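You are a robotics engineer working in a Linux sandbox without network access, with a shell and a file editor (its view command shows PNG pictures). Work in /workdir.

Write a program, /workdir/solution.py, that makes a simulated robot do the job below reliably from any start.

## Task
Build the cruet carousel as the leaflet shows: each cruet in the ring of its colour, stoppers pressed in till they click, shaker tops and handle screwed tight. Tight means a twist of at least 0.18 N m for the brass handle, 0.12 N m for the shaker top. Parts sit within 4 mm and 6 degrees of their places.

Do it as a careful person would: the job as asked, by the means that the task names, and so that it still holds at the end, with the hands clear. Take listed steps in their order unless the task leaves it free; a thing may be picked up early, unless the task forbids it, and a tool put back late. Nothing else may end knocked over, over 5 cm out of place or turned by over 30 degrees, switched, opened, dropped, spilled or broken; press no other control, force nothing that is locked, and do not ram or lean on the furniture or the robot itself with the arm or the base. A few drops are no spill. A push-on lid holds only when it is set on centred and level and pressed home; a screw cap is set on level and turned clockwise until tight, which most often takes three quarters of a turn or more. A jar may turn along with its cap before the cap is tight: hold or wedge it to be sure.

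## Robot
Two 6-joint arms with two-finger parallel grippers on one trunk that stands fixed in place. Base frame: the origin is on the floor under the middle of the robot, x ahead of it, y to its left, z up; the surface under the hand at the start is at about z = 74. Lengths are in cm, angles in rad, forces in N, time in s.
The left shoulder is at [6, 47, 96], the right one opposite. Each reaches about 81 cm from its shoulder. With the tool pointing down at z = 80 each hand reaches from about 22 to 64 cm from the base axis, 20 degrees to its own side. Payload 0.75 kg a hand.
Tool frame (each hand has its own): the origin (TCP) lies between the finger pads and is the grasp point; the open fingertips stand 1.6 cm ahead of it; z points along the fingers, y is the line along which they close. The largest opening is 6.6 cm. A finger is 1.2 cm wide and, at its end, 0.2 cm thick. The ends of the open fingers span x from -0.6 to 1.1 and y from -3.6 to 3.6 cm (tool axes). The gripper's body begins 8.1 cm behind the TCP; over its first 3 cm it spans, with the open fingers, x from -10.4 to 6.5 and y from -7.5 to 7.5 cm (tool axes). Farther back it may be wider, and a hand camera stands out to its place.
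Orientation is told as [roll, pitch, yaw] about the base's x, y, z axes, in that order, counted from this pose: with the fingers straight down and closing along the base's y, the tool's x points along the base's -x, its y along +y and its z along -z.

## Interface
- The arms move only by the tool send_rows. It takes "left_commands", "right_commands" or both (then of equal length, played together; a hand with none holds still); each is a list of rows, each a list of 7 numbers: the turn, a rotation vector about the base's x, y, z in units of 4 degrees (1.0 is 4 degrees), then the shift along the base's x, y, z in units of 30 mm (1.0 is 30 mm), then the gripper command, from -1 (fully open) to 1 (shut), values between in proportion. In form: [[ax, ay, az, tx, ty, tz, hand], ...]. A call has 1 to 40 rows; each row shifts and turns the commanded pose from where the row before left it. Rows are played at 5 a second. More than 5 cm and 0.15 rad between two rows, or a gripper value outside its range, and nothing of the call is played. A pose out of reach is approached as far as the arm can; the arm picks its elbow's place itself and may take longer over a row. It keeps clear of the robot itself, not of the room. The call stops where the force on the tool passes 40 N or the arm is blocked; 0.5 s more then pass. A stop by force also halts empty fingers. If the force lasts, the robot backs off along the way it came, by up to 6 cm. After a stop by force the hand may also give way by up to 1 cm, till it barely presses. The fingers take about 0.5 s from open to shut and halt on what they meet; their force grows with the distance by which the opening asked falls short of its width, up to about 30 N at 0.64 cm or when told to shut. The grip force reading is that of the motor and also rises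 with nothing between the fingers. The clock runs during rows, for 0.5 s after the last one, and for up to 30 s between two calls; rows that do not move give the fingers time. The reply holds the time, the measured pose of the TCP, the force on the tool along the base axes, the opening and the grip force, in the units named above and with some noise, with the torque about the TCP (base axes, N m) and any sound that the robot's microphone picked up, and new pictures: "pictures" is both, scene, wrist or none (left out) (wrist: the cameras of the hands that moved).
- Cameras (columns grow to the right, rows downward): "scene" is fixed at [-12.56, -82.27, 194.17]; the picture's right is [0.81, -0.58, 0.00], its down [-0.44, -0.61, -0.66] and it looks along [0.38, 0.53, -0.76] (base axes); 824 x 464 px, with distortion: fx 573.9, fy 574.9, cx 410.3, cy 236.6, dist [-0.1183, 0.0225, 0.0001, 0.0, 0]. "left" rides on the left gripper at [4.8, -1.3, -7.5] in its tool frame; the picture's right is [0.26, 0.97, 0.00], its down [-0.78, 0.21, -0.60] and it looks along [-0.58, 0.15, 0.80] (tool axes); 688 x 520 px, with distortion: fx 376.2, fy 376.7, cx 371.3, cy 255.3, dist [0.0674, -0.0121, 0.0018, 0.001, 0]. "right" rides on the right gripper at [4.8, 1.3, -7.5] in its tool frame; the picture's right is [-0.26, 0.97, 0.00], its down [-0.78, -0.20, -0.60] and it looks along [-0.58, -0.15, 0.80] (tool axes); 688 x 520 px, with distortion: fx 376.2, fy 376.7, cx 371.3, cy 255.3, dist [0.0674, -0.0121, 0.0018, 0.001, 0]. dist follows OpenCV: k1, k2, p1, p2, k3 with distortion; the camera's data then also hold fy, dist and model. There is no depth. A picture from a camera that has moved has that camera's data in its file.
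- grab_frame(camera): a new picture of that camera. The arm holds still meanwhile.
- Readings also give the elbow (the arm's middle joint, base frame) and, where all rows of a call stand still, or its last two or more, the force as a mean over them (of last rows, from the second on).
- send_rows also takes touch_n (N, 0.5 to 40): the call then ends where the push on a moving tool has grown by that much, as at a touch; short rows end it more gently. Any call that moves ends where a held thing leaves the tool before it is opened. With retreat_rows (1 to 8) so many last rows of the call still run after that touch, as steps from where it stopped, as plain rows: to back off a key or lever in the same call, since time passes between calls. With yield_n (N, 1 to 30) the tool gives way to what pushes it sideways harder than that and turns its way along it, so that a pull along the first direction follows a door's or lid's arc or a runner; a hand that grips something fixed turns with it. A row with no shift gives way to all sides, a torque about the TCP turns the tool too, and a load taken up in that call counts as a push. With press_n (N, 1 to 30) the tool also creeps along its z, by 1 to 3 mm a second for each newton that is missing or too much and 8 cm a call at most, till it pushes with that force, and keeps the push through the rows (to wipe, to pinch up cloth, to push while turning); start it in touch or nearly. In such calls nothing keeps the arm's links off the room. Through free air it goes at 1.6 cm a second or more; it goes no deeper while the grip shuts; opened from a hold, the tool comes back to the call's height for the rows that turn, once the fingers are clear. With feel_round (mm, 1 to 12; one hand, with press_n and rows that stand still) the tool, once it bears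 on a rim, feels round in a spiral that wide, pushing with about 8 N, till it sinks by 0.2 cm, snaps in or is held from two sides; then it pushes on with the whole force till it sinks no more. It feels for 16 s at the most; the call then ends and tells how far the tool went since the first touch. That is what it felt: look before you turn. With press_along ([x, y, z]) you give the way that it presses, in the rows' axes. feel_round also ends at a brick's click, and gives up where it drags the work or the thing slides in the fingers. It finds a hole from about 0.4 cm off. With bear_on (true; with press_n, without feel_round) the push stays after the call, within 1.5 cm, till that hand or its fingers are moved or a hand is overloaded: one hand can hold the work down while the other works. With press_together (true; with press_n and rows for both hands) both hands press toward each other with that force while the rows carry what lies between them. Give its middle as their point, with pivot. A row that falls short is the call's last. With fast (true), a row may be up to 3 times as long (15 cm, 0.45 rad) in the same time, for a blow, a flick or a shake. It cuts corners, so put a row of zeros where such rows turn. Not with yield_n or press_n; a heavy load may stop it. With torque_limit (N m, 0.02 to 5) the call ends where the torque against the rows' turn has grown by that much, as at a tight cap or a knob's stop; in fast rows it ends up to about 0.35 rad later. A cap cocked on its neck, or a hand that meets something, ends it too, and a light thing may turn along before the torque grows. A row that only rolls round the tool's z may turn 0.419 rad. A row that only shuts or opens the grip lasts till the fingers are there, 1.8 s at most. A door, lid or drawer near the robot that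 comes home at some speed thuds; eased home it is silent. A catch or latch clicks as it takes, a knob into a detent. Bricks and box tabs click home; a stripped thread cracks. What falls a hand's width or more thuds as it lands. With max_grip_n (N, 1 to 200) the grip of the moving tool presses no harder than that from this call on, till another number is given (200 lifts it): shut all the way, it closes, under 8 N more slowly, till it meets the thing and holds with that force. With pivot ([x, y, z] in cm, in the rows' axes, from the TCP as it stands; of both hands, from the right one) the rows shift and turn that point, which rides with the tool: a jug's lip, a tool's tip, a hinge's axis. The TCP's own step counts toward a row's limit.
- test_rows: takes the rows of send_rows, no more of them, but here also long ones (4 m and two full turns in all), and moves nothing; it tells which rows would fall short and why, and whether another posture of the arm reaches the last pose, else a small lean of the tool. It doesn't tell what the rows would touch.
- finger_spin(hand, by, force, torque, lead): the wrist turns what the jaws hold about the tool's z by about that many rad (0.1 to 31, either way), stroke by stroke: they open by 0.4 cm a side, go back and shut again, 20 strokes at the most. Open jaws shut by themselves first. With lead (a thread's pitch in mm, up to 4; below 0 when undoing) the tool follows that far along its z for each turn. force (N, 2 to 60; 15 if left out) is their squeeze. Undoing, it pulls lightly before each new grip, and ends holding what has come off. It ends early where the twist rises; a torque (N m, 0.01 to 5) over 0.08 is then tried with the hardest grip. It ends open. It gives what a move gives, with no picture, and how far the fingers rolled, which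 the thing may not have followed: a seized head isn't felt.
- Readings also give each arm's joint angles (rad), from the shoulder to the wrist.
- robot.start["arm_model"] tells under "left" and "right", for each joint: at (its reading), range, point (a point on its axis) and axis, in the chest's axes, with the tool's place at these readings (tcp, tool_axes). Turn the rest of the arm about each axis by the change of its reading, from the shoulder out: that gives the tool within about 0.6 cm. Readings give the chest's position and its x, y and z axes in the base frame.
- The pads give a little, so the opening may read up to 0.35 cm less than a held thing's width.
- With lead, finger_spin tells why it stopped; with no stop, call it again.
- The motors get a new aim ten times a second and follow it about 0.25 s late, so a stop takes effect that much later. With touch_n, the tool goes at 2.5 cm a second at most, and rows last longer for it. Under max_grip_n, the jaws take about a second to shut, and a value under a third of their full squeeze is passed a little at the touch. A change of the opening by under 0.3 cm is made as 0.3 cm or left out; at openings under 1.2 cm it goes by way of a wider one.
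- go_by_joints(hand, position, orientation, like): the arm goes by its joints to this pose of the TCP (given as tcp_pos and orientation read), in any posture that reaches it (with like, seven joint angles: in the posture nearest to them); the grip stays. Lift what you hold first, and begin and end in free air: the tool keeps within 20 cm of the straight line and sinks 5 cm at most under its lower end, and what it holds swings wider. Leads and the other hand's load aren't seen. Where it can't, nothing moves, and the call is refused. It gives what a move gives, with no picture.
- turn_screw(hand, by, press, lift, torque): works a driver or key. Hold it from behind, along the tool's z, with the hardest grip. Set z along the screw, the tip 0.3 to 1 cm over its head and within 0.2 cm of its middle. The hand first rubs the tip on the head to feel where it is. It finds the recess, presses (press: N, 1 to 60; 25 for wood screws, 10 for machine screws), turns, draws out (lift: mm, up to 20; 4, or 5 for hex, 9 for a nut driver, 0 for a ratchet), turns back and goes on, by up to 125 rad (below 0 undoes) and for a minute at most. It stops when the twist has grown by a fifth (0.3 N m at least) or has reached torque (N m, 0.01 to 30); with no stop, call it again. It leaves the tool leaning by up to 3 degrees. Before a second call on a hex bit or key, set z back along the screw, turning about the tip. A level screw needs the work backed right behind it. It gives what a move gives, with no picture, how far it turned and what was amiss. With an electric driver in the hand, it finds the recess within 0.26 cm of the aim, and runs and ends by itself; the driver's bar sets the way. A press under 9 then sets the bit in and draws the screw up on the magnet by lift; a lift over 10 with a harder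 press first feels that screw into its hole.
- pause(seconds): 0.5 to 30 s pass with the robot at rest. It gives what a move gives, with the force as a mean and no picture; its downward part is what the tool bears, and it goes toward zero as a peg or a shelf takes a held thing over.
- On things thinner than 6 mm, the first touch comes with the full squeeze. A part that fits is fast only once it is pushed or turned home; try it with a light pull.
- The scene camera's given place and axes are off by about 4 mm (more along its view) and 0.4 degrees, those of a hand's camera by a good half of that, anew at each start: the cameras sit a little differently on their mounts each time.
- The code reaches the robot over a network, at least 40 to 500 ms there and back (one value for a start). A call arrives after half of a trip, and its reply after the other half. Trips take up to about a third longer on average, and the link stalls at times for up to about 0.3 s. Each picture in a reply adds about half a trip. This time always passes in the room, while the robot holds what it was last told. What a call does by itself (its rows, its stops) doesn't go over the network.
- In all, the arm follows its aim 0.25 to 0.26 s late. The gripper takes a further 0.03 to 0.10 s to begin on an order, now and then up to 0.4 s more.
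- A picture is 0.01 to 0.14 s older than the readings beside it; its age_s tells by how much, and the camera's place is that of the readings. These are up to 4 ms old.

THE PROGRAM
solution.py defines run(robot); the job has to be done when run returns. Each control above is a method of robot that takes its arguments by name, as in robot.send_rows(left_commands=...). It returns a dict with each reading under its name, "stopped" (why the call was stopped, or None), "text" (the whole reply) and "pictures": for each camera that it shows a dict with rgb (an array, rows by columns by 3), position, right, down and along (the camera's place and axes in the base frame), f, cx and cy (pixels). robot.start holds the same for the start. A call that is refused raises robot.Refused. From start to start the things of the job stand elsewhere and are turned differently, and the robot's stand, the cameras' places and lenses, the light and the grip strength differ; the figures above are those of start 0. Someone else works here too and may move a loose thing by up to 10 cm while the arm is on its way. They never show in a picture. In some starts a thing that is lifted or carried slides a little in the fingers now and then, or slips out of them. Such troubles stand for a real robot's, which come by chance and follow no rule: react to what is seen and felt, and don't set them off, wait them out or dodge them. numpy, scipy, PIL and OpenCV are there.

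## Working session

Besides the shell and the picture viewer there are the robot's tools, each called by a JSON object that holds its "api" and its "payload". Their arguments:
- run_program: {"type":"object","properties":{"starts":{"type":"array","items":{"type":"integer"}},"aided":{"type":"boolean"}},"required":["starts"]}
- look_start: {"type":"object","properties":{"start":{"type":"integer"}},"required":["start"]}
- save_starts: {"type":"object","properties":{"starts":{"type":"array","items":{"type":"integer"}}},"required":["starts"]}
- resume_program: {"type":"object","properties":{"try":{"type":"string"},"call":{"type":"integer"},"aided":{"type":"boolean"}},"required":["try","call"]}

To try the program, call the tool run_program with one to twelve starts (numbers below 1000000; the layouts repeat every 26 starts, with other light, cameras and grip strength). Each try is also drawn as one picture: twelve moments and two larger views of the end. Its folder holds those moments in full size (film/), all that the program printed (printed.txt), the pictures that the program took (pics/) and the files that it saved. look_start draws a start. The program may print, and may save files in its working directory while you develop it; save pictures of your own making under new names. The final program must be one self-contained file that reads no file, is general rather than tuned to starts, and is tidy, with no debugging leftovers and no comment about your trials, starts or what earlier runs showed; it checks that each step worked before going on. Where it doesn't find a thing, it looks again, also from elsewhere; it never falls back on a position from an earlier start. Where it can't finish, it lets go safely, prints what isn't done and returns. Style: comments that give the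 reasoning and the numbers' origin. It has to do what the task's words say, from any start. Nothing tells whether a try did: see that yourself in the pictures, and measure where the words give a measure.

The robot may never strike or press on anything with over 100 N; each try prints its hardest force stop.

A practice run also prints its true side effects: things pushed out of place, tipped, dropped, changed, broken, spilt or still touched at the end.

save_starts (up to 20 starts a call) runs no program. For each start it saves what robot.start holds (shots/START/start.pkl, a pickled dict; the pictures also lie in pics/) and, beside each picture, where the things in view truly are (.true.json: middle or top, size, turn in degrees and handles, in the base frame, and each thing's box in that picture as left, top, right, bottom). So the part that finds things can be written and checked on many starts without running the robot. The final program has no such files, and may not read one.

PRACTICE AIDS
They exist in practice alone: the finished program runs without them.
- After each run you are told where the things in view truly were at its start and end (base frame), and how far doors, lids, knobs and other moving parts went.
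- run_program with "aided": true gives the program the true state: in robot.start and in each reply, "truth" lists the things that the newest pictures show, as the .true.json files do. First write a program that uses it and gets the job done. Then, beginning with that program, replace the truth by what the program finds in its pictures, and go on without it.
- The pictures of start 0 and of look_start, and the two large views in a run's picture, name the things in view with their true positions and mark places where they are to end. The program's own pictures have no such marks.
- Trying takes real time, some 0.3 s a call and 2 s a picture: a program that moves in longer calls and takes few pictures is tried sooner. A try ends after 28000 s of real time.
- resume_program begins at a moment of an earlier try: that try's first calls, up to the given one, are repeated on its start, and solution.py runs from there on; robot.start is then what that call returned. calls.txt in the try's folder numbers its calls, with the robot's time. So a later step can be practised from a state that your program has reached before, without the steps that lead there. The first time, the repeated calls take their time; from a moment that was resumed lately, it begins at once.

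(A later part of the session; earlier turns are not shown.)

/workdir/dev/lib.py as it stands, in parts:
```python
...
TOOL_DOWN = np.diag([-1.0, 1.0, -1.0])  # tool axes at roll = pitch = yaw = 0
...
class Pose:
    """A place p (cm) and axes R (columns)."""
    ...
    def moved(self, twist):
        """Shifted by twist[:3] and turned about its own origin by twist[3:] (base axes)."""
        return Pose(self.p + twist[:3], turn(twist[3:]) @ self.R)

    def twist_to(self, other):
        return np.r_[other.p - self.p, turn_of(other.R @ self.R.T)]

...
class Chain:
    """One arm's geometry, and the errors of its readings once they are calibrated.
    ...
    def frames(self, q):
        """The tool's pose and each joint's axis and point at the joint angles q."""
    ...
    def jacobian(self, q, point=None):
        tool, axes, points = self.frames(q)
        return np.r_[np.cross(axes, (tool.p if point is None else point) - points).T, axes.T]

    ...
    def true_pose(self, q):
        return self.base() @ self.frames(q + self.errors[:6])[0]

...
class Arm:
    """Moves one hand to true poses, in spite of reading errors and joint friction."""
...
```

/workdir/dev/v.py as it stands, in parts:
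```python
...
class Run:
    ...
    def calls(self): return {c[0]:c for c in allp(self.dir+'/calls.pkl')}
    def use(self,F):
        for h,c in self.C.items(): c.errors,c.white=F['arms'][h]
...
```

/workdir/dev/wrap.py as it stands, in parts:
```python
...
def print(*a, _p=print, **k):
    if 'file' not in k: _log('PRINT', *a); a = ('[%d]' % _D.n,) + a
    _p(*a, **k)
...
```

```bash
cd /workdir
cd dev; ./lg 029.31 372 425 | cut -c1-200; cat ../runs/029_start31/printed.txt | head -40
```

```text
 372 720.2 >screw_stroke handle[41.71 -0.71 82.39]
 372 720.2 <screw_stroke stroke(1.77 r handle -2.60 [41.81 -0.84 88.31]/0.30) 
 372 720.2 >hover_over R handle[41.71 -0.71 82.39] [38] 3.50
 372 720.2 .watch L[40.75 13.76 95.66]/0.54
 375 726.2 fit foot 0.00 plat 0.56 coll 0.35 hand 0.53 [ 0.2 -0.7 1.3]
 375 726.2 fit hand 0.58 [ 0.2 -0.5 0.8]
 375 726.2 .measure handle True off [ 0.2 -0.5 6.2] tilt 0.2
 375 726.2 <hover_over [-0.01 -0.05 -0.05] 
 376 729.0 .push R miss [ 0.3 -0.9 -9.3] F [12.5 14.2 0.5] z 91.76
 377 730.6 .push R miss [-2.4 -1. 0.6] F [11.1 10.8 -1.5] z 88.76
 378 732.2 .push R miss [0.3 1.2 4.9] F [-10.3 -10.4 -1. ] z 88.26
 379 733.4 .push R miss [-1.2 -0.8 -4.4] F [4.8 5.4 1.4] z 88.26
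 380 734.5 .shut w 2.49 grip 33.3
 381 740.6 .bear R miss [-1.1 0. 0. ] F [-5.4 -8.8 -0.7] n 19 f 2 w 2.49 tw -0.073
 381 740.6 .turn turned 12.32 surplus 0.00 loose True
 384 745.3 >screw_stroke handle[41.7 -0.77 82.34]
 384 745.3 <screw_stroke stroke(1.77 r handle -2.60 [41.8 -0.89 88.26]/0.30) 
 384 745.3 >hover_over R handle[41.7 -0.77 82.34] [38] 3.50
 384 745.3 .watch L[40.76 13.79 95.61]/0.54
 387 752.1 fit foot 0.00 plat 0.55 coll 0.32 hand 0.55 [ 0.1 -0.7 1.6]
 387 752.1 fit hand 0.59 [ 0.2 -0.3 0.2]
 387 752.1 .measure handle True off [ 0.2 -0.3 5.2] tilt 0.1
 387 752.1 <hover_over [ 0.09 0.12 -0.04] 
 388 755.2 .push R miss [2.2 1.5 0.9] F [13.5 12.4 0.5] z 91.72
 389 757.3 .push R miss [-4.6 -2.8 -2.4] F [10.9 12. 0.6] z 88.72
 390 758.4 .push R miss [-0.9 -0.3 4.9] F [ -9. -11.2 -1.2] z 88.22
 391 759.6 .push R miss [1.1 1.9 0.1] F [-11.4 -11.8 0.2] z 88.22
 392 760.8 .shut w 2.49 grip 33.1
 393 766.1 .bear R miss [ 2.5 1.1 -0.4] F [-5.6 -9.1 1. ] n 19 f 2 w 2.51 tw -0.035
 393 766.1 .turn turned 14.91 surplus 0.00 loose True
 396 771.2 !! stopped in row 7 (right hand): the force on the tool passed its limit at 40 N (the readings are from after the stop); the commanded pose is now the measured o
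 396 771.2 PRINT Looking again, since stopped in row 7 (right hand): the force on the tool passed its limit at 40 N (the readings are from after the stop); the commanded pose
 396 771.2 == STEP 15 check cpu 58 MB 273 min 22.4
 400 776.8 !! stopped in row 6 (right hand): the force on the tool passed its limit at 40 N (the readings are from after the stop); the commanded pose is now the measured o
 400 776.8 PRINT Looking again, since stopped in row 6 (right hand): the force on the tool passed its limit at 40 N (the readings are from after the stop); the commanded pose
 400 776.8 == STEP 16 check cpu 58 MB 273 min 22.6
 404 782.1 !! stopped in row 5 (right hand): the force on the tool passed its limit at 40 N (the readings are from after the stop); the commanded pose is now the measured o
 404 782.1 PRINT Looking again, since stopped in row 5 (right hand): the force on the tool passed its limit at 40 N (the readings are from after the stop); the commanded pose
 404 782.1 == STEP 17 check cpu 58 MB 273 min 22.7
 408 787.6 !! stopped in row 5 (right hand): the force on the tool passed its limit at 40 N (the readings are from after the stop); the commanded pose is now the measured o
 408 787.6 PRINT Looking again, since stopped in row 5 (right hand): the force on the tool passed its limit at 40 N (the readings are from after the stop); the commanded pose
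 408 787.6 == STEP 18 check cpu 58 MB 273 min 22.9
 412 793.4 PRINT Looking again, since the right hand fell short of its goal.
 412 793.4 == STEP 19 check cpu 58 MB 273 min 23.1
 414 796.1 !! stopped in row 1 (right hand): the force on the tool passed its limit at 40 N (the readings are from after the stop); the commanded pose is now the measured o
 414 796.1 PRINT Looking again, since stopped in row 1 (right hand): the force on the tool passed its limit at 40 N (the readings are from after the stop); the commanded pose
 414 796.1 == STEP 20 check cpu 58 MB 273 min 23.2
 425 814.0 fit foot 0.00 plat 0.11 coll 0.15 hand 0.10 [ 0. 0.1 -0.1]
 425 814.0 fit foot 0.00 plat 0.15 coll 0.12 hand 0.09 [-0.2 0. 0.1]
[396] Looking again, since stopped in row 7 (right hand): the force on the tool passed its limit at 40 N (the readings are from after the stop); the commanded pose is now the measured one.
[400] Looking again, since stopped in row 6 (right hand): the force on the tool passed its limit at 40 N (the readings are from after the stop); the commanded pose is now the measured one.
[404] Looking again, since stopped in row 5 (right hand): the force on the tool passed its limit at 40 N (the readings are from after the stop); the commanded pose is now the measured one.
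[408] Looking again, since stopped in row 5 (right hand): the force on the tool passed its limit at 40 N (the readings are from after the stop); the commanded pose is now the measured one.
[412] Looking again, since the right hand fell short of its goal.
[414] Looking again, since stopped in row 1 (right hand): the force on the tool passed its limit at 40 N (the readings are from after the stop); the commanded pose is now the measured one.
[977] The carousel is built.
```

```bash
cd /workdir/dev; ./lg 029.31 425 460 | cut -c1-160; cat > /tmp/a.py <<'E'
from v import *
R=Run('029_start31'); C=R.calls(); R.use(R.fits[-1]); ch=R.C['right']
for n in range(390,426):
    _,name,k,r=C[n]
    if 'right_commands' not in k: continue
    q=np.array(r['right_joint angles'])[Chain.JOINTS]; P=ch.true_pose(q); rows=np.array(k['right_commands'])
    print(n,len(rows),'shift',rows[:,3:6].sum(0)*3,'g',rows[-1,6].round(2),'| p',P.p,'q',q,'w',r['right_grip_width'],'F',r['right_wrist_force'],[ (t['name'][6:10],t['centre'],t.get('yaw')) for t in r.get('truth') or [] if 'handle' in t['name']])
E
PYTHONPATH=.:$PYTHONPATH python /tmp/a.py
```

```text
 425 814.0 fit foot 0.00 plat 0.11 coll 0.15 hand 0.10 [ 0. 0.1 -0.1]
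 425 814.0 fit foot 0.00 plat 0.15 coll 0.12 hand 0.09 [-0.2 0. 0.1]
 441 845.5 fit foot 0.00 plat 0.60 coll 0.28 hand 0.40 [-0.6 0.1 1.1]
 441 845.5 .read_rings ['soy', 'vinegar', 'chilli', 'salt', 'pepper']
 441 845.5 == STEP 21 fasten the handle cpu 61 MB 273 min 24.7
 441 845.5 >screw handle[37.6 -3. 82.09]
 441 845.5 >screw_stroke handle[37.6 -3. 82.09]
 441 845.5 <screw_stroke stroke(3.18 r handle -5.20 [37.55 -3.02 87.89]/0.00) 
 441 845.5 >hover_over R handle[37.6 -3. 82.09] [75] 3.50
 443 854.6 .watch L[18.08 0.53 98.08]/0.55
 446 861.4 fit foot 0.26 plat 0.52 coll 0.32 hand 0.52 [0.2 0. 1. ]
 446 861.4 fit hand 0.62 [0.3 0. 0.5]
 446 861.4 .measure handle True off [0.3 0. 4.7] tilt 0.1
 446 861.4 <hover_over [0.05 0. 0.1 ] 
 447 864.0 .push R miss [-0.1 0. -1.8] F [4.3 6. 1.2] z 88.49
 448 865.2 .push R miss [0.5 0.4 1. ] F [3.4 5.4 2.1] z 87.99
 449 866.3 .shut w 2.48 grip 33.1
 451 880.5 .bear R miss [ 0.6 0.3 -0.2] F [5.7 8.9 6.5] n 38 f 2 w 2.49 tw 0.041
 451 880.5 .turn turned 20.09 surplus 0.00 loose True
 454 884.5 >screw_stroke handle[37.65 -3. 82.19]
 454 884.5 <screw_stroke stroke(3.17 r handle -5.20 [37.6 -3.02 87.99]/0.00) 
 454 884.5 >hover_over R handle[37.65 -3. 82.19] [75] 3.50
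 454 884.5 .watch L[18.07 0.3 98.13]/0.55
 458 895.0 fit foot 0.20 plat 0.53 coll 0.34 hand 0.51 [0.2 0. 1.1]
 458 895.0 fit hand 0.62 [0.3 0.2 0.2]
 458 895.0 .measure handle True off [0.3 0.2 3.6] tilt 0.2
 458 895.0 <hover_over [ 0.02 0.02 -0.11] 
 459 897.2 .push R miss [0.1 2.4 0.5] F [ 9.4 11.8 -0.5] z 91.38
 460 899.8 .push R miss [-0.1 -2.1 4.1] F [-1.5 -2.8 0.3] z 88.38
390 2 shift [ 0.45  0.09 -1.11] g -0.06 | p [41.79 -0.82 88.72] q [ 0.8   0.92  0.71  0.32  1.44 -1.41] w 3.5 F [-9.0, -11.2, -1.2] []
391 2 shift [ 0.18  0.11 -0.46] g -0.06 | p [42.05 -0.54 88.31] q [ 0.8   0.94  0.67  0.32  1.45 -1.41] w 3.53 F [-11.4, -11.8, 0.2] []
392 1 shift [0. 0. 0.] g 1.0 | p [41.82 -0.66 88.09] q [ 0.8   0.95  0.67  0.32  1.46 -1.41] w 2.49 F [-1.2, -2.4, 6.7] []
393 23 shift [-0.47  0.12 -0.71] g 1.0 | p [41.9  -0.49 88.07] q [ 1.    1.08  0.42 -0.27  1.64  1.4 ] w 2.51 F [-5.6, -9.1, 1.0] []
394 3 shift [0.63 0.06 0.84] g 1.0 | p [41.99 -0.41 87.84] q [ 1.    1.18  0.23 -0.28  1.74  1.38] w 2.51 F [1.6, 1.7, -0.5] []
395 1 shift [0. 0. 0.] g -0.49 | p [41.93 -0.28 87.71] q [ 1.    1.19  0.21 -0.28  1.75  1.37] w 4.9 F [0.1, 1.6, -1.5] []
396 7 shift [-1.54 -1.72  4.51] g -0.49 | p [40.88 -1.84 87.62] q [ 1.    1.03  0.53 -0.28  1.65  1.4 ] w 4.9 F [-7.8, -11.9, -1.5] []
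399 3 shift [0. 0. 0.] g -0.49 | p [40.93 -1.76 87.7 ] q [ 1.    1.03  0.52 -0.28  1.65  1.4 ] w 4.9 F [-6.6, -9.9, -2.2] []
400 7 shift [-1.2  -1.5   5.02] g -0.49 | p [40.31 -2.65 87.77] q [ 1.    0.99  0.6  -0.28  1.64  1.4 ] w 4.96 F [-4.4, -7.6, -4.8] []
403 3 shift [0. 0. 0.] g -0.49 | p [40.28 -2.63 87.73] q [ 1.    0.99  0.6  -0.27  1.64  1.4 ] w 4.91 F [-5.7, -9.9, -3.1] []
404 5 shift [-0.8  -1.05  5.02] g -0.49 | p [39.73 -2.98 87.75] q [ 1.01  1.    0.6  -0.27  1.68  1.38] w 4.96 F [1.6, 3.1, -1.4] []
407 3 shift [0. 0. 0.] g -0.49 | p [39.75 -2.95 87.74] q [ 1.01  1.    0.6  -0.27  1.67  1.38] w 4.94 F [2.2, 3.4, -1.1] []
408 5 shift [-0.79 -1.06  5.02] g -0.49 | p [38.68 -3.42 87.93] q [ 1.02  0.99  0.6  -0.27  1.72  1.35] w 4.91 F [-2.4, -2.2, -1.0] []
411 3 shift [0. 0. 0.] g -0.49 | p [38.99 -3.65 87.49] q [ 1.01  0.99  0.61 -0.27  1.71  1.36] w 4.9 F [1.2, 2.8, -1.7] []
412 7 shift [-0.78 -1.08  5.52] g -0.49 | p [37.12 -3.67 89.17] q [ 1.04  0.99  0.57 -0.26  1.81  1.32] w 5.12 F [13.0, 24.7, -18.6] []
417 3 shift [ 0.03  0.09 -0.52] g -0.49 | p [37.   -3.39 88.86] q [ 1.04  0.99  0.58 -0.26  1.79  1.33] w 4.96 F [-2.5, -3.7, -2.3] []
418 1 shift [-0.16 -0.15  0.47] g -0.49 | p [36.95 -3.52 88.5 ] q [ 1.04  0.98  0.61 -0.26  1.77  1.34] w 4.98 F [10.8, 16.7, -0.3] []
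420 13 shift [-2.55 -0.82  5.63] g -1.0 | p [34.42 -4.31 94.02] q [0.96 0.61 1.06 0.04 1.46 0.28] w 6.59 F [7.2, 10.2, -0.2] []
422 7 shift [ 2.59 -3.26 -0.18] g -1.0 | p [36.81 -7.58 93.87] q [ 0.89  0.55  1.18  0.04  1.39 -0.31] w 6.59 F [7.0, 8.9, 0.1] []
424 10 shift [-3.73  5.97 -0.9 ] g -1.0 | p [33.47 -1.98 93.99] q [1.02 0.67 0.96 0.   1.5  0.64] w 6.59 F [-6.4, -10.0, -1.7] []
```

```bash
cd /workdir/dev; cat > /tmp/a.py <<'E'
from v import *
R=Run('029_start31'); C=R.calls(); R.use(R.fits[-1]); ch=R.C['right']; print(ch.errors)
for n in range(335,397):
    _,name,k,r=C[n]
    if 'right_commands' not in k: continue
    q=np.array(r['right_joint angles'])[Chain.JOINTS]; P=ch.true_pose(q); rows=np.array(k['right_commands'])
    T=ch.frames(q)[0]; w=np.linalg.norm(T.p-20*T.R[:,2]-ch.shoulder); w2=np.linalg.norm(P.p-20*P.R[:,2]-ch.shoulder-ch.errors[12:15])
    print(n,len(rows),'g',rows[-1,6].round(2),'| p',P.p,'lean %.2f'%math.acos(-P.R[2,2]),'q',q,'w %.1f %.1f'%(w,w2),'F',r['right_wrist_force'])
import glob
print('lowest raw elbow per run')
for d in sorted(glob.glob('/workdir/runs/02[89]_*')):
    R=Run(os.path.basename(d)); C=R.calls()
    a=sorted((min(C[n][3][s+'_joint angles'][3] for s in ('left','right') if s+'_joint angles' in C[n][3]),n) for n in C if 'left_joint angles' in C[n][3] or 'right_joint angles' in C[n][3])
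    print(d[14:],a[:6])
E
PYTHONPATH=.:$PYTHONPATH python /tmp/a.py
```

```text
[ 0.01 -0.    0.01 -0.02  0.01 -0.02  0.2  -0.04 -0.11  0.   -0.   -0.   -0.22 -0.13  0.24 -0.   -0.  ]
335 3 g 1.0 | p [41.66 -0.31 88.79] lean 0.22 q [ 0.98  1.13  0.27 -0.2   1.73  1.25] w 60.5 60.5 F [0.7, 1.0, 0.8]
336 1 g -0.49 | p [41.46 -0.57 88.56] lean 0.23 q [ 0.98  1.15  0.25 -0.2   1.76  1.25] w 60.6 60.6 F [-0.7, -0.1, 1.6]
337 5 g -0.49 | p [40.2  -2.57 91.27] lean 0.23 q [ 0.98  0.91  0.62 -0.2   1.64  1.28] w 59.2 59.1 F [10.0, 15.3, 0.2]
338 26 g -0.06 | p [41.65 -0.99 90.89] lean 0.22 q [ 0.83  1.04  0.39  0.24  1.7  -1.22] w 60.3 60.3 F [10.0, 10.7, -0.1]
341 5 g -0.06 | p [41.61 -0.86 90.  ] lean 0.20 q [ 0.84  0.89  0.71  0.21  1.45 -1.26] w 58.6 58.5 F [12.2, 12.9, -0.2]
342 1 g -0.06 | p [41.82 -0.93 89.67] lean 0.21 q [ 0.83  0.89  0.72  0.22  1.44 -1.27] w 58.5 58.4 F [-3.2, -4.8, 1.0]
343 7 g -0.06 | p [41.95 -0.85 88.27] lean 0.20 q [ 0.83  0.92  0.71  0.21  1.43 -1.27] w 58.6 58.5 F [-0.6, -0.7, 1.6]
344 1 g 1.0 | p [41.74 -0.92 88.26] lean 0.19 q [ 0.84  0.93  0.69  0.21  1.45 -1.27] w 58.7 58.6 F [-12.9, -14.5, 1.9]
345 22 g 1.0 | p [41.54 -0.69 88.09] lean 0.20 q [ 0.97  1.03  0.5  -0.18  1.6   1.29] w 59.9 59.9 F [-8.1, -10.9, 3.5]
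346 3 g 1.0 | p [41.72 -0.35 88.25] lean 0.22 q [ 0.98  1.14  0.28 -0.19  1.72  1.27] w 60.5 60.5 F [-1.5, -3.4, 0.0]
347 1 g -0.49 | p [41.69 -0.42 88.34] lean 0.22 q [ 0.98  1.16  0.24 -0.19  1.75  1.26] w 60.6 60.6 F [0.5, -0.3, 0.7]
348 5 g -0.49 | p [40.15 -2.18 91.21] lean 0.22 q [ 0.98  0.93  0.59 -0.19  1.65  1.29] w 59.4 59.3 F [10.4, 14.8, 0.3]
349 22 g -0.49 | p [ 32.85 -39.95  98.5 ] lean 0.03 q [ 0.23 -0.22  2.07  0.06  1.27  0.24] w 35.9 35.7 F [5.2, 2.4, 1.0]
351 22 g -0.06 | p [41.4  -1.17 90.84] lean 0.30 q [ 0.8   0.92  0.64  0.33  1.54 -1.39] w 59.1 59.1 F [-10.5, -10.3, -1.3]
354 2 g -0.06 | p [41.87 -0.99 88.51] lean 0.30 q [ 0.8   0.92  0.72  0.32  1.44 -1.42] w 58.5 58.5 F [11.0, 12.0, 0.1]
355 1 g -0.06 | p [41.7  -0.95 87.98] lean 0.30 q [ 0.8   0.92  0.74  0.33  1.42 -1.43] w 58.3 58.3 F [12.1, 12.3, -1.2]
356 1 g 1.0 | p [41.67 -0.96 87.99] lean 0.30 q [ 0.8   0.91  0.75  0.33  1.41 -1.42] w 58.3 58.2 F [5.7, 5.5, -0.3]
357 23 g 1.0 | p [41.46 -0.68 88.04] lean 0.30 q [ 1.01  0.98  0.62 -0.28  1.52  1.43] w 59.3 59.2 F [-4.5, -8.9, -0.6]
358 3 g 1.0 | p [41.58 -0.54 88.13] lean 0.31 q [ 1.01  1.1   0.37 -0.29  1.69  1.4 ] w 60.4 60.3 F [-4.3, -8.3, -2.1]
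359 1 g -0.49 | p [41.55 -0.65 88.77] lean 0.32 q [ 1.01  1.11  0.34 -0.29  1.71  1.38] w 60.4 60.4 F [-5.2, -8.5, -0.5]
360 5 g -0.49 | p [40.41 -2.27 90.93] lean 0.32 q [ 1.01  0.93  0.62 -0.29  1.63  1.41] w 59.2 59.2 F [10.2, 15.6, 1.4]
361 27 g -0.06 | p [41.5  -0.66 92.24] lean 0.21 q [ 0.83  1.02  0.38  0.24  1.7  -1.21] w 60.3 60.3 F [-6.4, -6.1, -1.2]
364 4 g -0.06 | p [41.81 -1.01 91.54] lean 0.20 q [ 0.83  0.91  0.61  0.21  1.54 -1.25] w 59.3 59.2 F [11.3, 13.0, 0.6]
365 2 g -0.06 | p [41.64 -1.09 88.54] lean 0.20 q [ 0.83  0.91  0.71  0.21  1.45 -1.27] w 58.6 58.5 F [4.8, 4.9, 1.5]
366 2 g -0.06 | p [41.72 -0.68 88.68] lean 0.20 q [ 0.84  0.92  0.7   0.22  1.44 -1.27] w 58.7 58.6 F [-10.2, -11.0, -0.4]
367 2 g -0.06 | p [41.6  -0.99 87.54] lean 0.20 q [ 0.84  0.92  0.73  0.21  1.42 -1.27] w 58.4 58.3 F [-2.1, -2.6, -0.2]
368 1 g 1.0 | p [41.66 -0.98 87.51] lean 0.19 q [ 0.84  0.92  0.73  0.21  1.42 -1.28] w 58.4 58.4 F [-2.2, -3.0, -0.2]
369 23 g 1.0 | p [41.48 -0.74 87.36] lean 0.20 q [ 0.97  0.98  0.61 -0.17  1.51  1.29] w 59.3 59.2 F [-5.5, -9.4, -0.9]
370 3 g 1.0 | p [41.44 -0.64 87.33] lean 0.21 q [ 0.98  1.06  0.46 -0.18  1.63  1.29] w 60.1 60.0 F [-5.9, -10.2, -1.8]
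371 1 g -0.42 | p [41.38 -0.87 87.16] lean 0.22 q [ 0.98  1.07  0.46 -0.19  1.64  1.29] w 60.1 60.0 F [5.5, 9.7, -0.5]
372 7 g -0.42 | p [39.88 -2.15 91.55] lean 0.22 q [ 0.99  0.91  0.62 -0.19  1.63  1.29] w 59.2 59.1 F [9.8, 15.3, 0.9]
373 24 g -0.06 | p [42.03 -1.09 92.75] lean 0.32 q [ 0.79  1.01  0.4   0.34  1.7  -1.34] w 60.3 60.2 F [-1.0, -0.8, -0.7]
376 4 g -0.06 | p [41.87 -0.99 90.91] lean 0.29 q [ 0.8   0.93  0.61  0.31  1.54 -1.39] w 59.3 59.2 F [12.5, 14.2, 0.5]
377 2 g -0.06 | p [41.58 -1.02 88.83] lean 0.30 q [ 0.8   0.9   0.74  0.33  1.43 -1.43] w 58.4 58.3 F [11.1, 10.8, -1.5]
378 4 g -0.06 | p [41.86 -0.81 88.74] lean 0.30 q [ 0.8   0.92  0.71  0.32  1.44 -1.41] w 58.6 58.5 F [-10.3, -10.4, -1.0]
379 2 g -0.06 | p [41.72 -1.03 87.77] lean 0.30 q [ 0.8   0.92  0.74  0.32  1.42 -1.43] w 58.4 58.3 F [4.8, 5.4, 1.4]
380 1 g 1.0 | p [41.7  -0.95 87.84] lean 0.30 q [ 0.8   0.92  0.74  0.33  1.41 -1.43] w 58.3 58.2 F [-0.5, 1.0, 0.0]
381 23 g 1.0 | p [41.41 -0.68 87.7 ] lean 0.29 q [ 1.    0.97  0.64 -0.27  1.5   1.43] w 59.1 59.1 F [-5.4, -8.8, -0.7]
382 3 g 1.0 | p [41.42 -0.6  87.84] lean 0.29 q [ 1.    1.03  0.51 -0.27  1.59  1.41] w 59.8 59.8 F [-4.6, -9.1, -0.5]
383 1 g -0.49 | p [41.43 -0.65 87.77] lean 0.29 q [ 1.    1.04  0.51 -0.27  1.6   1.41] w 59.8 59.8 F [2.8, 4.9, 0.6]
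384 5 g -0.49 | p [40.41 -2.23 91.42] lean 0.30 q [ 1.    0.92  0.62 -0.27  1.63  1.39] w 59.3 59.2 F [10.5, 15.1, 1.2]
385 28 g -0.06 | p [41.91 -0.92 91.81] lean 0.32 q [ 0.79  1.06  0.34  0.34  1.73 -1.33] w 60.4 60.4 F [-5.1, -5.8, -1.6]
388 5 g -0.06 | p [42.   -0.9  91.77] lean 0.29 q [ 0.8   0.93  0.59  0.31  1.55 -1.38] w 59.4 59.4 F [13.5, 12.4, 0.5]
389 4 g -0.06 | p [41.4  -1.06 88.49] lean 0.30 q [ 0.8   0.9   0.76  0.33  1.42 -1.42] w 58.2 58.1 F [10.9, 12.0, 0.6]
390 2 g -0.06 | p [41.79 -0.82 88.72] lean 0.30 q [ 0.8   0.92  0.71  0.32  1.44 -1.41] w 58.6 58.5 F [-9.0, -11.2, -1.2]
391 2 g -0.06 | p [42.05 -0.54 88.31] lean 0.30 q [ 0.8   0.94  0.67  0.32  1.45 -1.41] w 58.9 58.8 F [-11.4, -11.8, 0.2]
392 1 g 1.0 | p [41.82 -0.66 88.09] lean 0.30 q [ 0.8   0.95  0.67  0.32  1.46 -1.41] w 58.9 58.8 F [-1.2, -2.4, 6.7]
393 23 g 1.0 | p [41.9  -0.49 88.07] lean 0.30 q [ 1.    1.08  0.42 -0.27  1.64  1.4 ] w 60.2 60.2 F [-5.6, -9.1, 1.0]
394 3 g 1.0 | p [41.99 -0.41 87.84] lean 0.30 q [ 1.    1.18  0.23 -0.28  1.74  1.38] w 60.6 60.6 F [1.6, 1.7, -0.5]
395 1 g -0.49 | p [41.93 -0.28 87.71] lean 0.30 q [ 1.    1.19  0.21 -0.28  1.75  1.37] w 60.6 60.6 F [0.1, 1.6, -1.5]
396 7 g -0.49 | p [40.88 -1.84 87.62] lean 0.31 q [ 1.    1.03  0.53 -0.28  1.65  1.4 ] w 59.8 59.7 F [-7.8, -11.9, -1.5]
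lowest raw elbow per run
028_start10 [(0.592, 281), (0.716, 239), (0.724, 114), (0.733, 283), (0.735, 238), (0.735, 284)]
028_start13 [(0.656, 219), (0.656, 220), (0.658, 206), (0.658, 217), (0.658, 218), (0.663, 214)]
028_start14 [(0.499, 608), (0.565, 358), (0.604, 368), (0.621, 381), (0.623, 187), (0.623, 505)]
028_start15 [(0.517, 496), (0.518, 497), (0.531, 359), (0.538, 384), (0.543, 398), (0.567, 498)]
028_start16 [(0.689, 310), (0.709, 319), (0.73, 991), (0.773, 270), (0.773, 311), (0.778, 477)]
028_start17 [(0.646, 540), (0.651, 537), (0.656, 528), (0.693, 196), (0.709, 191), (0.721, 192)]
028_start21 [(0.641, 528), (0.665, 527), (0.667, 499), (0.67, 526), (0.682, 503), (0.686, 504)]
028_start22 [(0.658, 801), (0.674, 500), (0.709, 196), (0.712, 187), (0.719, 502), (0.728, 191)]
028_start23 [(0.642, 569), (0.696, 289), (0.702, 215), (0.705, 212), (0.714, 299), (0.731, 293)]
028_start25 [(0.597, 540), (0.682, 262), (0.682, 550), (0.684, 261), (0.684, 263), (0.698, 320)]
029_start29 [(0.621, 197), (0.634, 188), (0.646, 486), (0.648, 191), (0.653, 487), (0.654, 176)]
029_start30 [(0.621, 554), (0.632, 299), (0.639, 436), (0.642, 186), (0.648, 177), (0.648, 484)]
029_start31 [(0.211, 395), (0.229, 394), (0.244, 347), (0.248, 336), (0.272, 335), (0.281, 346)]
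029_start35 [(0.246, 544), (0.25, 543), (0.251, 417), (0.265, 562), (0.281, 465), (0.283, 416)]
029_start36 [(0.55, 566), (0.595, 561), (0.597, 560), (0.609, 553), (0.614, 562), (0.614, 565)]
029_start37 [(0.545, 449), (0.546, 448), (0.579, 318), (0.607, 570), (0.607, 817), (0.613, 404)]
029_start44 [(0.618, 761), (0.667, 474), (0.682, 506), (0.686, 472), (0.686, 475), (0.689, 476)]
029_start45 [(0.211, 460), (0.236, 509), (0.243, 508), (0.25, 410), (0.26, 409), (0.265, 490)]
029_start46 [(0.583, 268), (0.607, 54), (0.63, 279), (0.641, 273), (0.648, 272), (0.67, 274)]
029_start52 [(0.592, 176), (0.649, 156), (0.649, 167), (0.649, 171), (0.653, 168), (0.653, 174)]
```

```bash
cd /workdir/dev; cat > /tmp/a.py <<'E'
from v import *
R=Run('029_start31'); C=R.calls(); R.use(R.fits[-1]); ch=R.C['right']
def rp(n): r=C[n][3]; return Pose(r['right_tcp_pos'],Rotation.from_euler('xyz',r['right_orientation']).as_matrix()@TOOL_DOWN)
W=lambda T: np.linalg.norm(T.p-20*T.R[:,2]-ch.shoulder)
for a,b in ((344,345),(345,346),(356,357),(357,358),(368,369),(369,370),(380,381),(381,382),(392,393),(393,394)):
    rows=np.array(C[b][2]['right_commands']); P=rp(a)
    for w in rows: P=P.moved(np.r_[w[3:6]*3,np.radians(w[:3]*4)])
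    print(a,b,'asked',rp(a).twist_to(P),'got',rp(a).twist_to(rp(b)),'diff',np.round(P.twist_to(rp(b)),3),'w %.1f asked %.1f got %.1f'%(W(rp(a)),W(P),W(rp(b))), 'lean dir',[round(math.degrees(math.atan2(x.R[1,2],x.R[0,2])-math.atan2(46,35.7))) for x in (rp(a),P,rp(b))])
print(np.array(C[357][2]['right_commands']))
E
PYTHONPATH=.:$PYTHONPATH python /tmp/a.py
```

```text
344 345 asked [-0.44  0.2  -0.63 -0.04  0.05 -2.4 ] got [-0.3   0.29 -0.31 -0.08  0.01 -2.41] diff [ 0.14  0.1   0.33 -0.04  0.01 -0.01] w 58.7 asked 58.9 got 59.9 lean dir [67, -68, -82]
345 346 asked [ 0.26  0.14  0.81 -0.05  0.02 -0.01] got [ 0.15  0.22  0.05 -0.02 -0.   -0.  ] diff [-0.11  0.08 -0.76  0.03 -0.02  0.01] w 59.9 asked 61.3 got 60.5 lean dir [-82, -97, -87]
356 357 asked [-0.62 -0.03 -2.14 -0.03  0.1  -2.6 ] got [-0.41  0.23 -0.35 -0.05  0.05 -2.6 ] diff [ 0.21  0.26  1.79 -0.04  0.01  0.  ] w 58.3 asked 57.9 got 59.3 lean dir [70, -71, -79]
357 358 asked [ 0.38  0.08  0.9  -0.03  0.   -0.  ] got [ 0.11  0.1   0.07 -0.04  0.02 -0.01] diff [-0.27  0.02 -0.83 -0.01  0.01 -0.01] w 59.3 asked 60.2 got 60.3 lean dir [-79, -84, -89]
368 369 asked [-0.52  0.14 -1.04 -0.03  0.06 -2.41] got [-0.34  0.21 -0.36 -0.06  0.03 -2.4 ] diff [ 0.18  0.07  0.68 -0.03  0.01  0.01] w 58.5 asked 58.4 got 59.2 lean dir [66, -66, -76]
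369 370 asked [ 0.12 -0.04  0.77 -0.03  0.01 -0.  ] got [ 0.03  0.03 -0.04 -0.04  0.02 -0.02] diff [-0.09  0.07 -0.81 -0.01  0.01 -0.01] w 59.2 asked 60.0 got 60.1 lean dir [-76, -86, -89]
380 381 asked [-0.61  0.14 -0.9  -0.04  0.07 -2.6 ] got [-0.44  0.24 -0.35 -0.06  0.06 -2.6 ] diff [ 0.17  0.1   0.55 -0.02  0.01  0.  ] w 58.3 asked 58.5 got 59.1 lean dir [71, -74, -78]
381 382 asked [ 0.27 -0.02  0.9  -0.02  0.01  0.  ] got [ 0.02  0.02  0.04 -0.03  0.02 -0.  ] diff [-0.25  0.04 -0.86 -0.01  0.01 -0.  ] w 59.1 asked 59.9 got 59.9 lean dir [-78, -83, -85]
392 393 asked [-0.47  0.12 -0.71 -0.05  0.06 -2.6 ] got [-0.03  0.09 -0.41 -0.09  0.01 -2.6 ] diff [ 0.43 -0.03  0.3  -0.05  0.02 -0.  ] w 58.9 asked 59.0 got 60.2 lean dir [72, -74, -85]
393 394 asked [ 0.63  0.06  0.84 -0.05  0.02 -0.01] got [ 0.09  0.1  -0.25 -0.01  0.01 -0.01] diff [-0.54  0.04 -1.09  0.04 -0.01 -0.01] w 60.2 asked 61.8 got 60.6 lean dir [-85, -96, -88]
[[-0.16 -0.02 -0.45  0.04 -0.06 -0.1   1.  ]
 [-0.07  0.   -0.32  0.01 -0.03 -0.08  1.  ]
 [-0.07  0.   -0.31  0.01 -0.03 -0.08  1.  ]
 [ 0.02  0.06 -2.01 -0.01 -0.    0.    1.  ]
 [ 0.02  0.06 -2.01 -0.01 -0.    0.    1.  ]
 [ 0.03  0.07 -2.01 -0.01  0.    0.    1.  ]
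 [ 0.03  0.07 -2.01 -0.02  0.    0.    1.  ]
 [ 0.03  0.08 -2.01 -0.02  0.    0.    1.  ]
 [ 0.02  0.08 -2.01 -0.02  0.01 -0.    1.  ]
 [ 0.02  0.08 -2.01 -0.02  0.01 -0.    1.  ]
 [ 0.02  0.09 -2.01 -0.02  0.01 -0.    1.  ]
 [ 0.02  0.09 -2.01 -0.02  0.01 -0.01  1.  ]
 [-0.26  0.27 -2.01 -0.04 -0.02 -0.37  1.  ]
 [-0.02  0.05 -2.01 -0.02  0.01 -0.01  1.  ]
 [-0.03  0.05 -2.01 -0.02  0.01 -0.01  1.  ]
 [-0.03  0.05 -2.01 -0.01  0.01 -0.01  1.  ]
 [-0.03  0.05 -2.   -0.01  0.01 -0.01  1.  ]
 [-0.03  0.05 -2.   -0.01  0.01 -0.01  1.  ]
 [-0.04  0.05 -2.   -0.01  0.01 -0.01  1.  ]
 [-0.04  0.05 -2.   -0.01  0.01 -0.01  1.  ]
 [-0.04  0.04 -1.99 -0.    0.01 -0.01  1.  ]
 [ 0.    0.    0.    0.    0.    0.    1.  ]
 [ 0.    0.    0.    0.    0.    0.    1.  ]]
```

```bash
cd /workdir/dev; cat > /tmp/a.py <<'E'
from v import *
import sys
np.set_printoptions(precision=3,suppress=True,linewidth=200)
for name in ('029_start31','029_start35','029_start45','029_start44','029_start30'):
  R=Run(name); C=R.calls(); R.use(R.fits[-1]); print(name)
  def state(n,s):
    r=C[n][3]; ch=R.C[s]; q=np.array(r[s+'_joint angles'])[Chain.JOINTS]
    J=ch.jacobian(q); tau=J.T@np.r_[np.array(r[s+'_wrist_force'])/100,r[s+'_ft_torque']]
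    P=Pose(r[s+'_tcp_pos'],Rotation.from_euler('xyz',r[s+'_orientation']).as_matrix()@TOOL_DOWN)
    return q,P,-tau/Arm.STIFF,J
  k=0
  for n in sorted(C):
    for s in ('left','right'):
      rows=C[n][2].get(s+'_commands')
      if not rows or n-1 not in C or abs(np.sum(np.array(rows)[:,2]))*4<100 or rows[-1][6]!=1 or C[n][3]['stopped'] or 'torque_limit' not in C[n][2]: continue
      q0,P0,l0,J0=state(n-1,s); q1,P1,l1,J1=state(n,s); A=P0; B=P0.moved(J0@l0)
      for w in np.array(rows): t=np.r_[w[3:6]*3,np.radians(w[:3]*4)]; A=A.moved(t); B=B.moved(t)
      k+=1
      if k<9: print(n,s[0],'turn %.1f q2 %.2f'%(np.radians(np.sum(np.array(rows)[:,2])*4),q0[2]),'plain',A.twist_to(P1),'with leads',B.twist_to(P1.moved(J1@l1)),'lead0',np.degrees(l0).round(1))
E
PYTHONPATH=.:$PYTHONPATH python /tmp/a.py
```

```text
029_start31
334 r turn -2.4 q2 0.72 plain [ 0.265  0.097  1.764 -0.063  0.011 -0.004] with leads [ 0.286  0.074  0.819 -0.131  0.032 -0.021] lead0 [ 0.2  0.   0.3 -0.8  1.8 -0.2]
345 r turn -2.4 q2 0.69 plain [ 0.143  0.095  0.325 -0.041  0.015 -0.008] with leads [-1.291  0.109 -0.326  0.104 -0.038  0.046] lead0 [-1.  -0.  -0.8 -0.2 -5.4  0.4]
357 r turn -2.6 q2 0.75 plain [ 0.212  0.259  1.789 -0.041  0.006  0.002] with leads [ 1.013  2.153  2.662 -0.061 -0.022  0.013] lead0 [ 0.9  0.1  0.4 -0.8  2.5 -0.2]
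369 r turn -2.4 q2 0.73 plain [ 0.178  0.074  0.675 -0.031  0.006  0.005] with leads [ 0.073  1.17   1.003  0.045 -0.016  0.03 ] lead0 [ 0.2 -0.1 -0.2  0.8 -1.  -0.2]
381 r turn -2.6 q2 0.74 plain [ 0.168  0.102  0.546 -0.017  0.008  0.003] with leads [-0.405  2.239  1.35   0.001 -0.055  0.039] lead0 [-0.7  0.1  0.1 -1.5  0.5 -0.1]
393 r turn -2.6 q2 0.67 plain [ 0.435 -0.03   0.303 -0.046  0.019 -0.004] with leads [ 0.286  1.064  1.401 -0.006 -0.027  0.015] lead0 [ 0.4  0.7  0.3 -0.9 -1.3 -0.5]
450 r turn -5.1 q2 1.00 plain [ 0.203  0.275  0.77   0.02   0.017 -0.003] with leads [ 0.838  0.128  0.674 -0.002  0.064  0.006] lead0 [-0.5  0.6  0.9 -0.6  2.7  0.2]
463 r turn -5.1 q2 1.01 plain [0.053 0.272 0.056 0.004 0.009 0.014] with leads [ 0.408 -0.711 -0.392 -0.041  0.025  0.013] lead0 [ 0.   0.6  0.4 -0.3  0.1  0.2]
029_start35
371 r turn -2.0 q2 0.79 plain [ 0.626 -0.126  2.027 -0.039 -0.012 -0.02 ] with leads [ 0.202  3.877  3.202 -0.067 -0.07   0.016] lead0 [ 0.1  0.3  0.8 -1.1  4.  -0.2]
382 r turn -2.1 q2 0.76 plain [ 0.412 -0.135  0.416 -0.013  0.    -0.005] with leads [-0.131  2.576  0.987 -0.016 -0.019  0.024] lead0 [ 0.5  0.2  0.4 -0.2  2.1 -0.3]
393 r turn -2.1 q2 0.74 plain [ 0.646 -0.271  0.347 -0.016 -0.01  -0.017] with leads [-2.94  -1.396 -1.673  0.009  0.074  0.018] lead0 [-1.  -0.2 -0.8 -0.  -4.   0.2]
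404 r turn -2.2 q2 0.78 plain [ 0.485 -0.164  0.36  -0.015 -0.006 -0.013] with leads [-1.057  2.225  1.035  0.024 -0.042  0.058] lead0 [-0.2 -0.1 -0.1 -0.1 -0.5  0. ]
415 r turn -2.2 q2 0.80 plain [ 0.435 -0.183  0.282 -0.025  0.009 -0.024] with leads [-2.196  1.841 -0.162  0.063 -0.029  0.077] lead0 [-1.5 -0.2 -0.6 -0.8 -3.2  0.1]
427 r turn -2.2 q2 0.79 plain [ 0.589 -0.196  1.66  -0.039  0.002 -0.021] with leads [ 0.801  2.82   2.972 -0.11  -0.06  -0.014] lead0 [ 0.1  0.3  0.8 -1.8  4.3 -0.3]
438 r turn -2.2 q2 0.81 plain [ 0.317  0.084  1.412 -0.042 -0.007 -0.01 ] with leads [ 2.351  1.769  2.482 -0.113  0.001 -0.029] lead0 [ 2.2  0.3  1.   1.3  5.1 -0.1]
449 r turn -2.2 q2 0.81 plain [ 0.381 -0.183  0.249 -0.02  -0.    -0.008] with leads [-1.088  2.578  0.685  0.022 -0.005  0.064] lead0 [ 0.6 -0.   0.   0.7  0.1 -0. ]
029_start45
314 r turn -2.2 q2 0.74 plain [ 0.459 -0.107  1.795 -0.056  0.004 -0.01 ] with leads [ 1.611  2.706  2.915 -0.047 -0.092  0.015] lead0 [-0.1  0.1  0.5 -0.8  2.6  0.1]
325 r turn -2.2 q2 0.78 plain [ 0.369  0.238  1.739 -0.041 -0.016  0.001] with leads [ 2.478  2.319  3.084 -0.13  -0.067 -0.018] lead0 [ 1.1  0.3  1.  -0.3  5.4 -0.1]
336 r turn -2.2 q2 0.75 plain [ 0.36  -0.006  1.239 -0.056 -0.    -0.008] with leads [-0.851 -0.153  0.796 -0.077  0.01  -0.008] lead0 [-0.1  0.1 -0.  -1.  -0.4 -0.1]
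348 r turn -2.2 q2 0.74 plain [ 0.356 -0.021  0.443 -0.032 -0.002 -0.006] with leads [-1.217  0.928  0.216  0.122 -0.003  0.051] lead0 [ 0.  -0.1 -0.7  0.7 -4.2  0. ]
361 r turn -2.2 q2 0.75 plain [ 0.538 -0.056  0.483 -0.028  0.001 -0.007] with leads [-1.966  1.407  0.246  0.083 -0.006  0.055] lead0 [-0.8 -0.1 -0.5 -0.  -3.2 -0.1]
374 r turn -2.2 q2 0.74 plain [ 1.002 -0.454  0.64  -0.013 -0.012 -0.01 ] with leads [-2.951  3.013  0.349  0.085 -0.011  0.063] lead0 [-0.8  0.  -0.2 -1.5 -1.5  0. ]
386 r turn -2.2 q2 0.77 plain [ 0.434  0.05   1.531 -0.051 -0.006 -0.006] with leads [ 1.961  2.546  2.724 -0.077 -0.056  0.003] lead0 [ 1.1  0.2  0.7  0.3  3.8 -0.1]
396 r turn -2.6 q2 0.75 plain [ 0.453 -0.006  1.004 -0.035  0.011  0.003] with leads [ 1.359  2.616  2.09  -0.1   -0.006 -0.001] lead0 [ 0.7  0.2  0.8 -1.4  4.5 -0.1]
029_start44
299 l turn -5.1 q2 1.30 plain [ 0.073 -0.147  0.217  0.006 -0.006  0.003] with leads [-1.149  1.015 -1.025  0.034  0.043  0.011] lead0 [-0.3  0.3 -0.  -1.4 -1.1  0.1]
312 l turn -5.1 q2 1.29 plain [ 0.32  -0.362  0.686  0.002 -0.02   0.017] with leads [-0.23   1.491 -0.599  0.097  0.035  0.003] lead0 [ 0.1  0.3 -0.   1.5 -0.9  0.1]
325 l turn -5.1 q2 1.31 plain [ 0.096 -0.094  0.201  0.006 -0.008  0.015] with leads [ 0.526  1.706 -0.84   0.078  0.016  0.013] lead0 [ 0.   0.3  0.   0.9 -0.9 -0.2]
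338 l turn -5.2 q2 1.30 plain [ 0.304 -0.282  0.653  0.007 -0.021  0.009] with leads [-0.076  2.217 -1.298  0.08   0.083  0.015] lead0 [ 0.6 -0.1 -0.6  2.  -2.6  0.1]
351 l turn -5.2 q2 1.30 plain [ 0.159 -0.147  0.193  0.011 -0.007  0.005] with leads [-0.651  1.146 -0.922  0.051  0.058  0.023] lead0 [ 0.3  0.2 -0.1  0.1 -1.  -0.1]
702 l turn -5.1 q2 1.58 plain [ 0.216 -0.361  0.455 -0.004 -0.016  0.014] with leads [-0.851  0.978 -0.829  0.055  0.025  0.013] lead0 [ 0.   0.2 -0.  -0.1 -0.5 -0.1]
716 l turn -3.2 q2 1.60 plain [ 0.309 -0.072  0.406 -0.    -0.007  0.009] with leads [ 0.153 -0.605  0.109  0.012  0.037  0.002] lead0 [0.1 0.5 0.5 1.  0.3 0.3]
795 r turn -5.1 q2 1.29 plain [-0.043  0.471  0.632  0.012  0.007  0.009] with leads [-0.819 -1.544 -1.172 -0.075  0.023 -0.009] lead0 [ 0.4  0.1 -0.3 -0.2 -1.6 -0.4]
029_start30
348 r turn -5.1 q2 0.89 plain [0.249 0.085 0.186 0.004 0.019 0.002] with leads [-1.694 -2.155 -1.738 -0.126  0.051 -0.004] lead0 [ 0.3  0.  -0.5 -0.7 -3.1  0. ]
361 r turn -5.2 q2 0.90 plain [ 0.196 -0.092  0.204  0.009  0.02   0.002] with leads [ 0.074 -1.461 -0.896 -0.049  0.055 -0.011] lead0 [ 0.5  0.5  0.3 -0.1 -0.2 -0. ]
373 r turn -5.2 q2 0.89 plain [0.245 0.099 1.959 0.033 0.032 0.004] with leads [1.784 0.945 1.348 0.12  0.046 0.01 ] lead0 [0.2 0.2 0.9 2.4 4.1 0.1]
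386 r turn -5.1 q2 0.90 plain [0.222 0.075 0.396 0.011 0.016 0.006] with leads [-0.739 -1.486 -1.226 -0.091  0.035 -0.001] lead0 [ 0.1 -0.1 -0.4 -1.4 -1.9  0.1]
399 r turn -5.1 q2 0.91 plain [ 0.307 -0.016  0.135 -0.008  0.018  0.006] with leads [-0.298 -1.079 -0.866 -0.039  0.054  0.003] lead0 [ 0.3  0.7  0.3  1.3 -0.7 -0. ]
744 r turn -5.2 q2 1.39 plain [0.224 0.481 0.513 0.017 0.006 0.012] with leads [-0.629 -0.769 -0.66  -0.046  0.062  0.009] lead0 [-0.5  0.6  0.3 -0.4 -0.2 -0.1]
757 r turn -3.2 q2 1.42 plain [-0.082  0.39   0.465 -0.001  0.007  0.009] with leads [-0.144  0.808  0.051 -0.027  0.036  0.003] lead0 [-0.2  0.4  0.5  0.1  0.5 -0.1]
920 l turn -5.2 q2 1.01 plain [ 0.339 -0.477  2.001  0.001 -0.043  0.008] with leads [-0.032 -0.974  1.063  0.081 -0.078 -0.016] lead0 [-0.4  0.4  0.9  0.3  4.   0.4]
```

```bash
cd /workdir/dev; grep -n "STEP\|PRINT\|set_up" ../runs/029_start29/log.txt | tail -32 | cut -c1-170; grep take_stock ../runs/029_start29/log.txt | cut -c1-900; ls ../runs/029_start29/pics | tail -8
```

```text
591: 569 1250.2 == STEP 21 mount a lid cpu 87 MB 292 min 38.2
626: 604 1327.0 == STEP 22 mount a stopper cpu 92 MB 292 min 40.8
648: 625 1366.6 == STEP 23 fasten the stopper cpu 95 MB 292 min 42.0
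662: 636 1392.7 == STEP 24 mount a stopper cpu 96 MB 292 min 42.7
663: 636 1392.7 >set_up stopper[72.32 -4.07 76.58]/180deg
664: 636 1392.7 PRINT Looking again, since there is no clear grip for the stopper.
665: 636 1392.7 == STEP 25 check cpu 104 MB 292 min 42.8
685: 648 1419.6 == STEP 26 mount a stopper cpu 105 MB 292 min 43.5
686: 648 1419.6 >set_up stopper[72.32 -4.07 76.58]/180deg
687: 648 1419.6 PRINT Looking again, since there is no clear grip for the stopper.
688: 648 1419.6 == STEP 27 check cpu 113 MB 292 min 43.6
707: 658 1443.5 == STEP 28 mount a stopper cpu 115 MB 292 min 44.2
708: 658 1443.5 >set_up stopper[72.32 -4.07 76.58]/180deg
709: 658 1443.5 PRINT Looking again, since there is no clear grip for the stopper.
710: 658 1443.5 == STEP 29 check cpu 122 MB 292 min 44.4
729: 668 1467.8 == STEP 30 mount a stopper cpu 124 MB 292 min 44.9
730: 668 1467.8 >set_up stopper[72.32 -4.07 76.58]/180deg
731: 668 1467.8 PRINT Looking again, since there is no clear grip for the stopper.
732: 668 1467.8 == STEP 31 check cpu 131 MB 292 min 45.1
751: 678 1491.8 == STEP 32 mount a stopper cpu 133 MB 292 min 45.6
752: 678 1491.8 >set_up stopper[72.32 -4.07 76.58]/180deg
753: 678 1491.8 PRINT Looking again, since there is no clear grip for the stopper.
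754: 678 1491.8 == STEP 33 check cpu 140 MB 292 min 45.8
773: 688 1516.0 == STEP 34 mount a stopper cpu 142 MB 292 min 46.3
774: 688 1516.0 >set_up stopper[72.32 -4.07 76.58]/180deg
775: 688 1516.0 PRINT Looking again, since there is no clear grip for the stopper.
776: 688 1516.0 == STEP 35 check cpu 149 MB 292 min 46.5
795: 698 1540.5 == STEP 36 mount a stopper cpu 151 MB 292 min 47.0
796: 698 1540.5 >set_up stopper[72.32 -4.07 76.58]/180deg
797: 698 1540.5 PRINT Looking again, since there is no clear grip for the stopper.
798: 698 1540.5 == STEP 37 check cpu 158 MB 292 min 47.1
799: 698 1540.5 PRINT wrapper stop
   0    0.0 >take_stock
  52  106.9  .take_stock foot[51.02  6.67 74.  ] cage[ 63.27 -28.95  74.5 ] platter[57.84 32.84 74.5 ] chilli[ 58.9  -10.25  74.5 ] salt[ 58.93 -17.66  74.5 ] pepper[43.69 -9.39 74.5 ] soy[ 66.88 -10.24  74.5 ] vinegar[ 66.9  -17.66  74.5 ] handle[68.12 47.55 74.5 ] lid[ 50.64 -17.68  74.5 ] top[ 42.02 -26.6   74.5 ] top[ 44.83 -32.28  74.5 ] collar[45.58 47.47 74.5 ] stopper[ 53.67 -33.95  74.5 ] stopper[72.32 -4.07 76.58]/180deg ball[40.84 25.09 74.5 ] ball[40.84 29.7  74.5 ] ball[40.84 34.28 74.5 ] ball[45.15 35.36 74.5 ] ball[40.85 38.89 74.5 ] ball[55.14 48.81 74.5 ]
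  52  106.9 <take_stock None cpu 41
745_left.json
745_left.png
751_left.json
751_left.png
753_left.json
753_left.png
755_left.json
755_left.png
```

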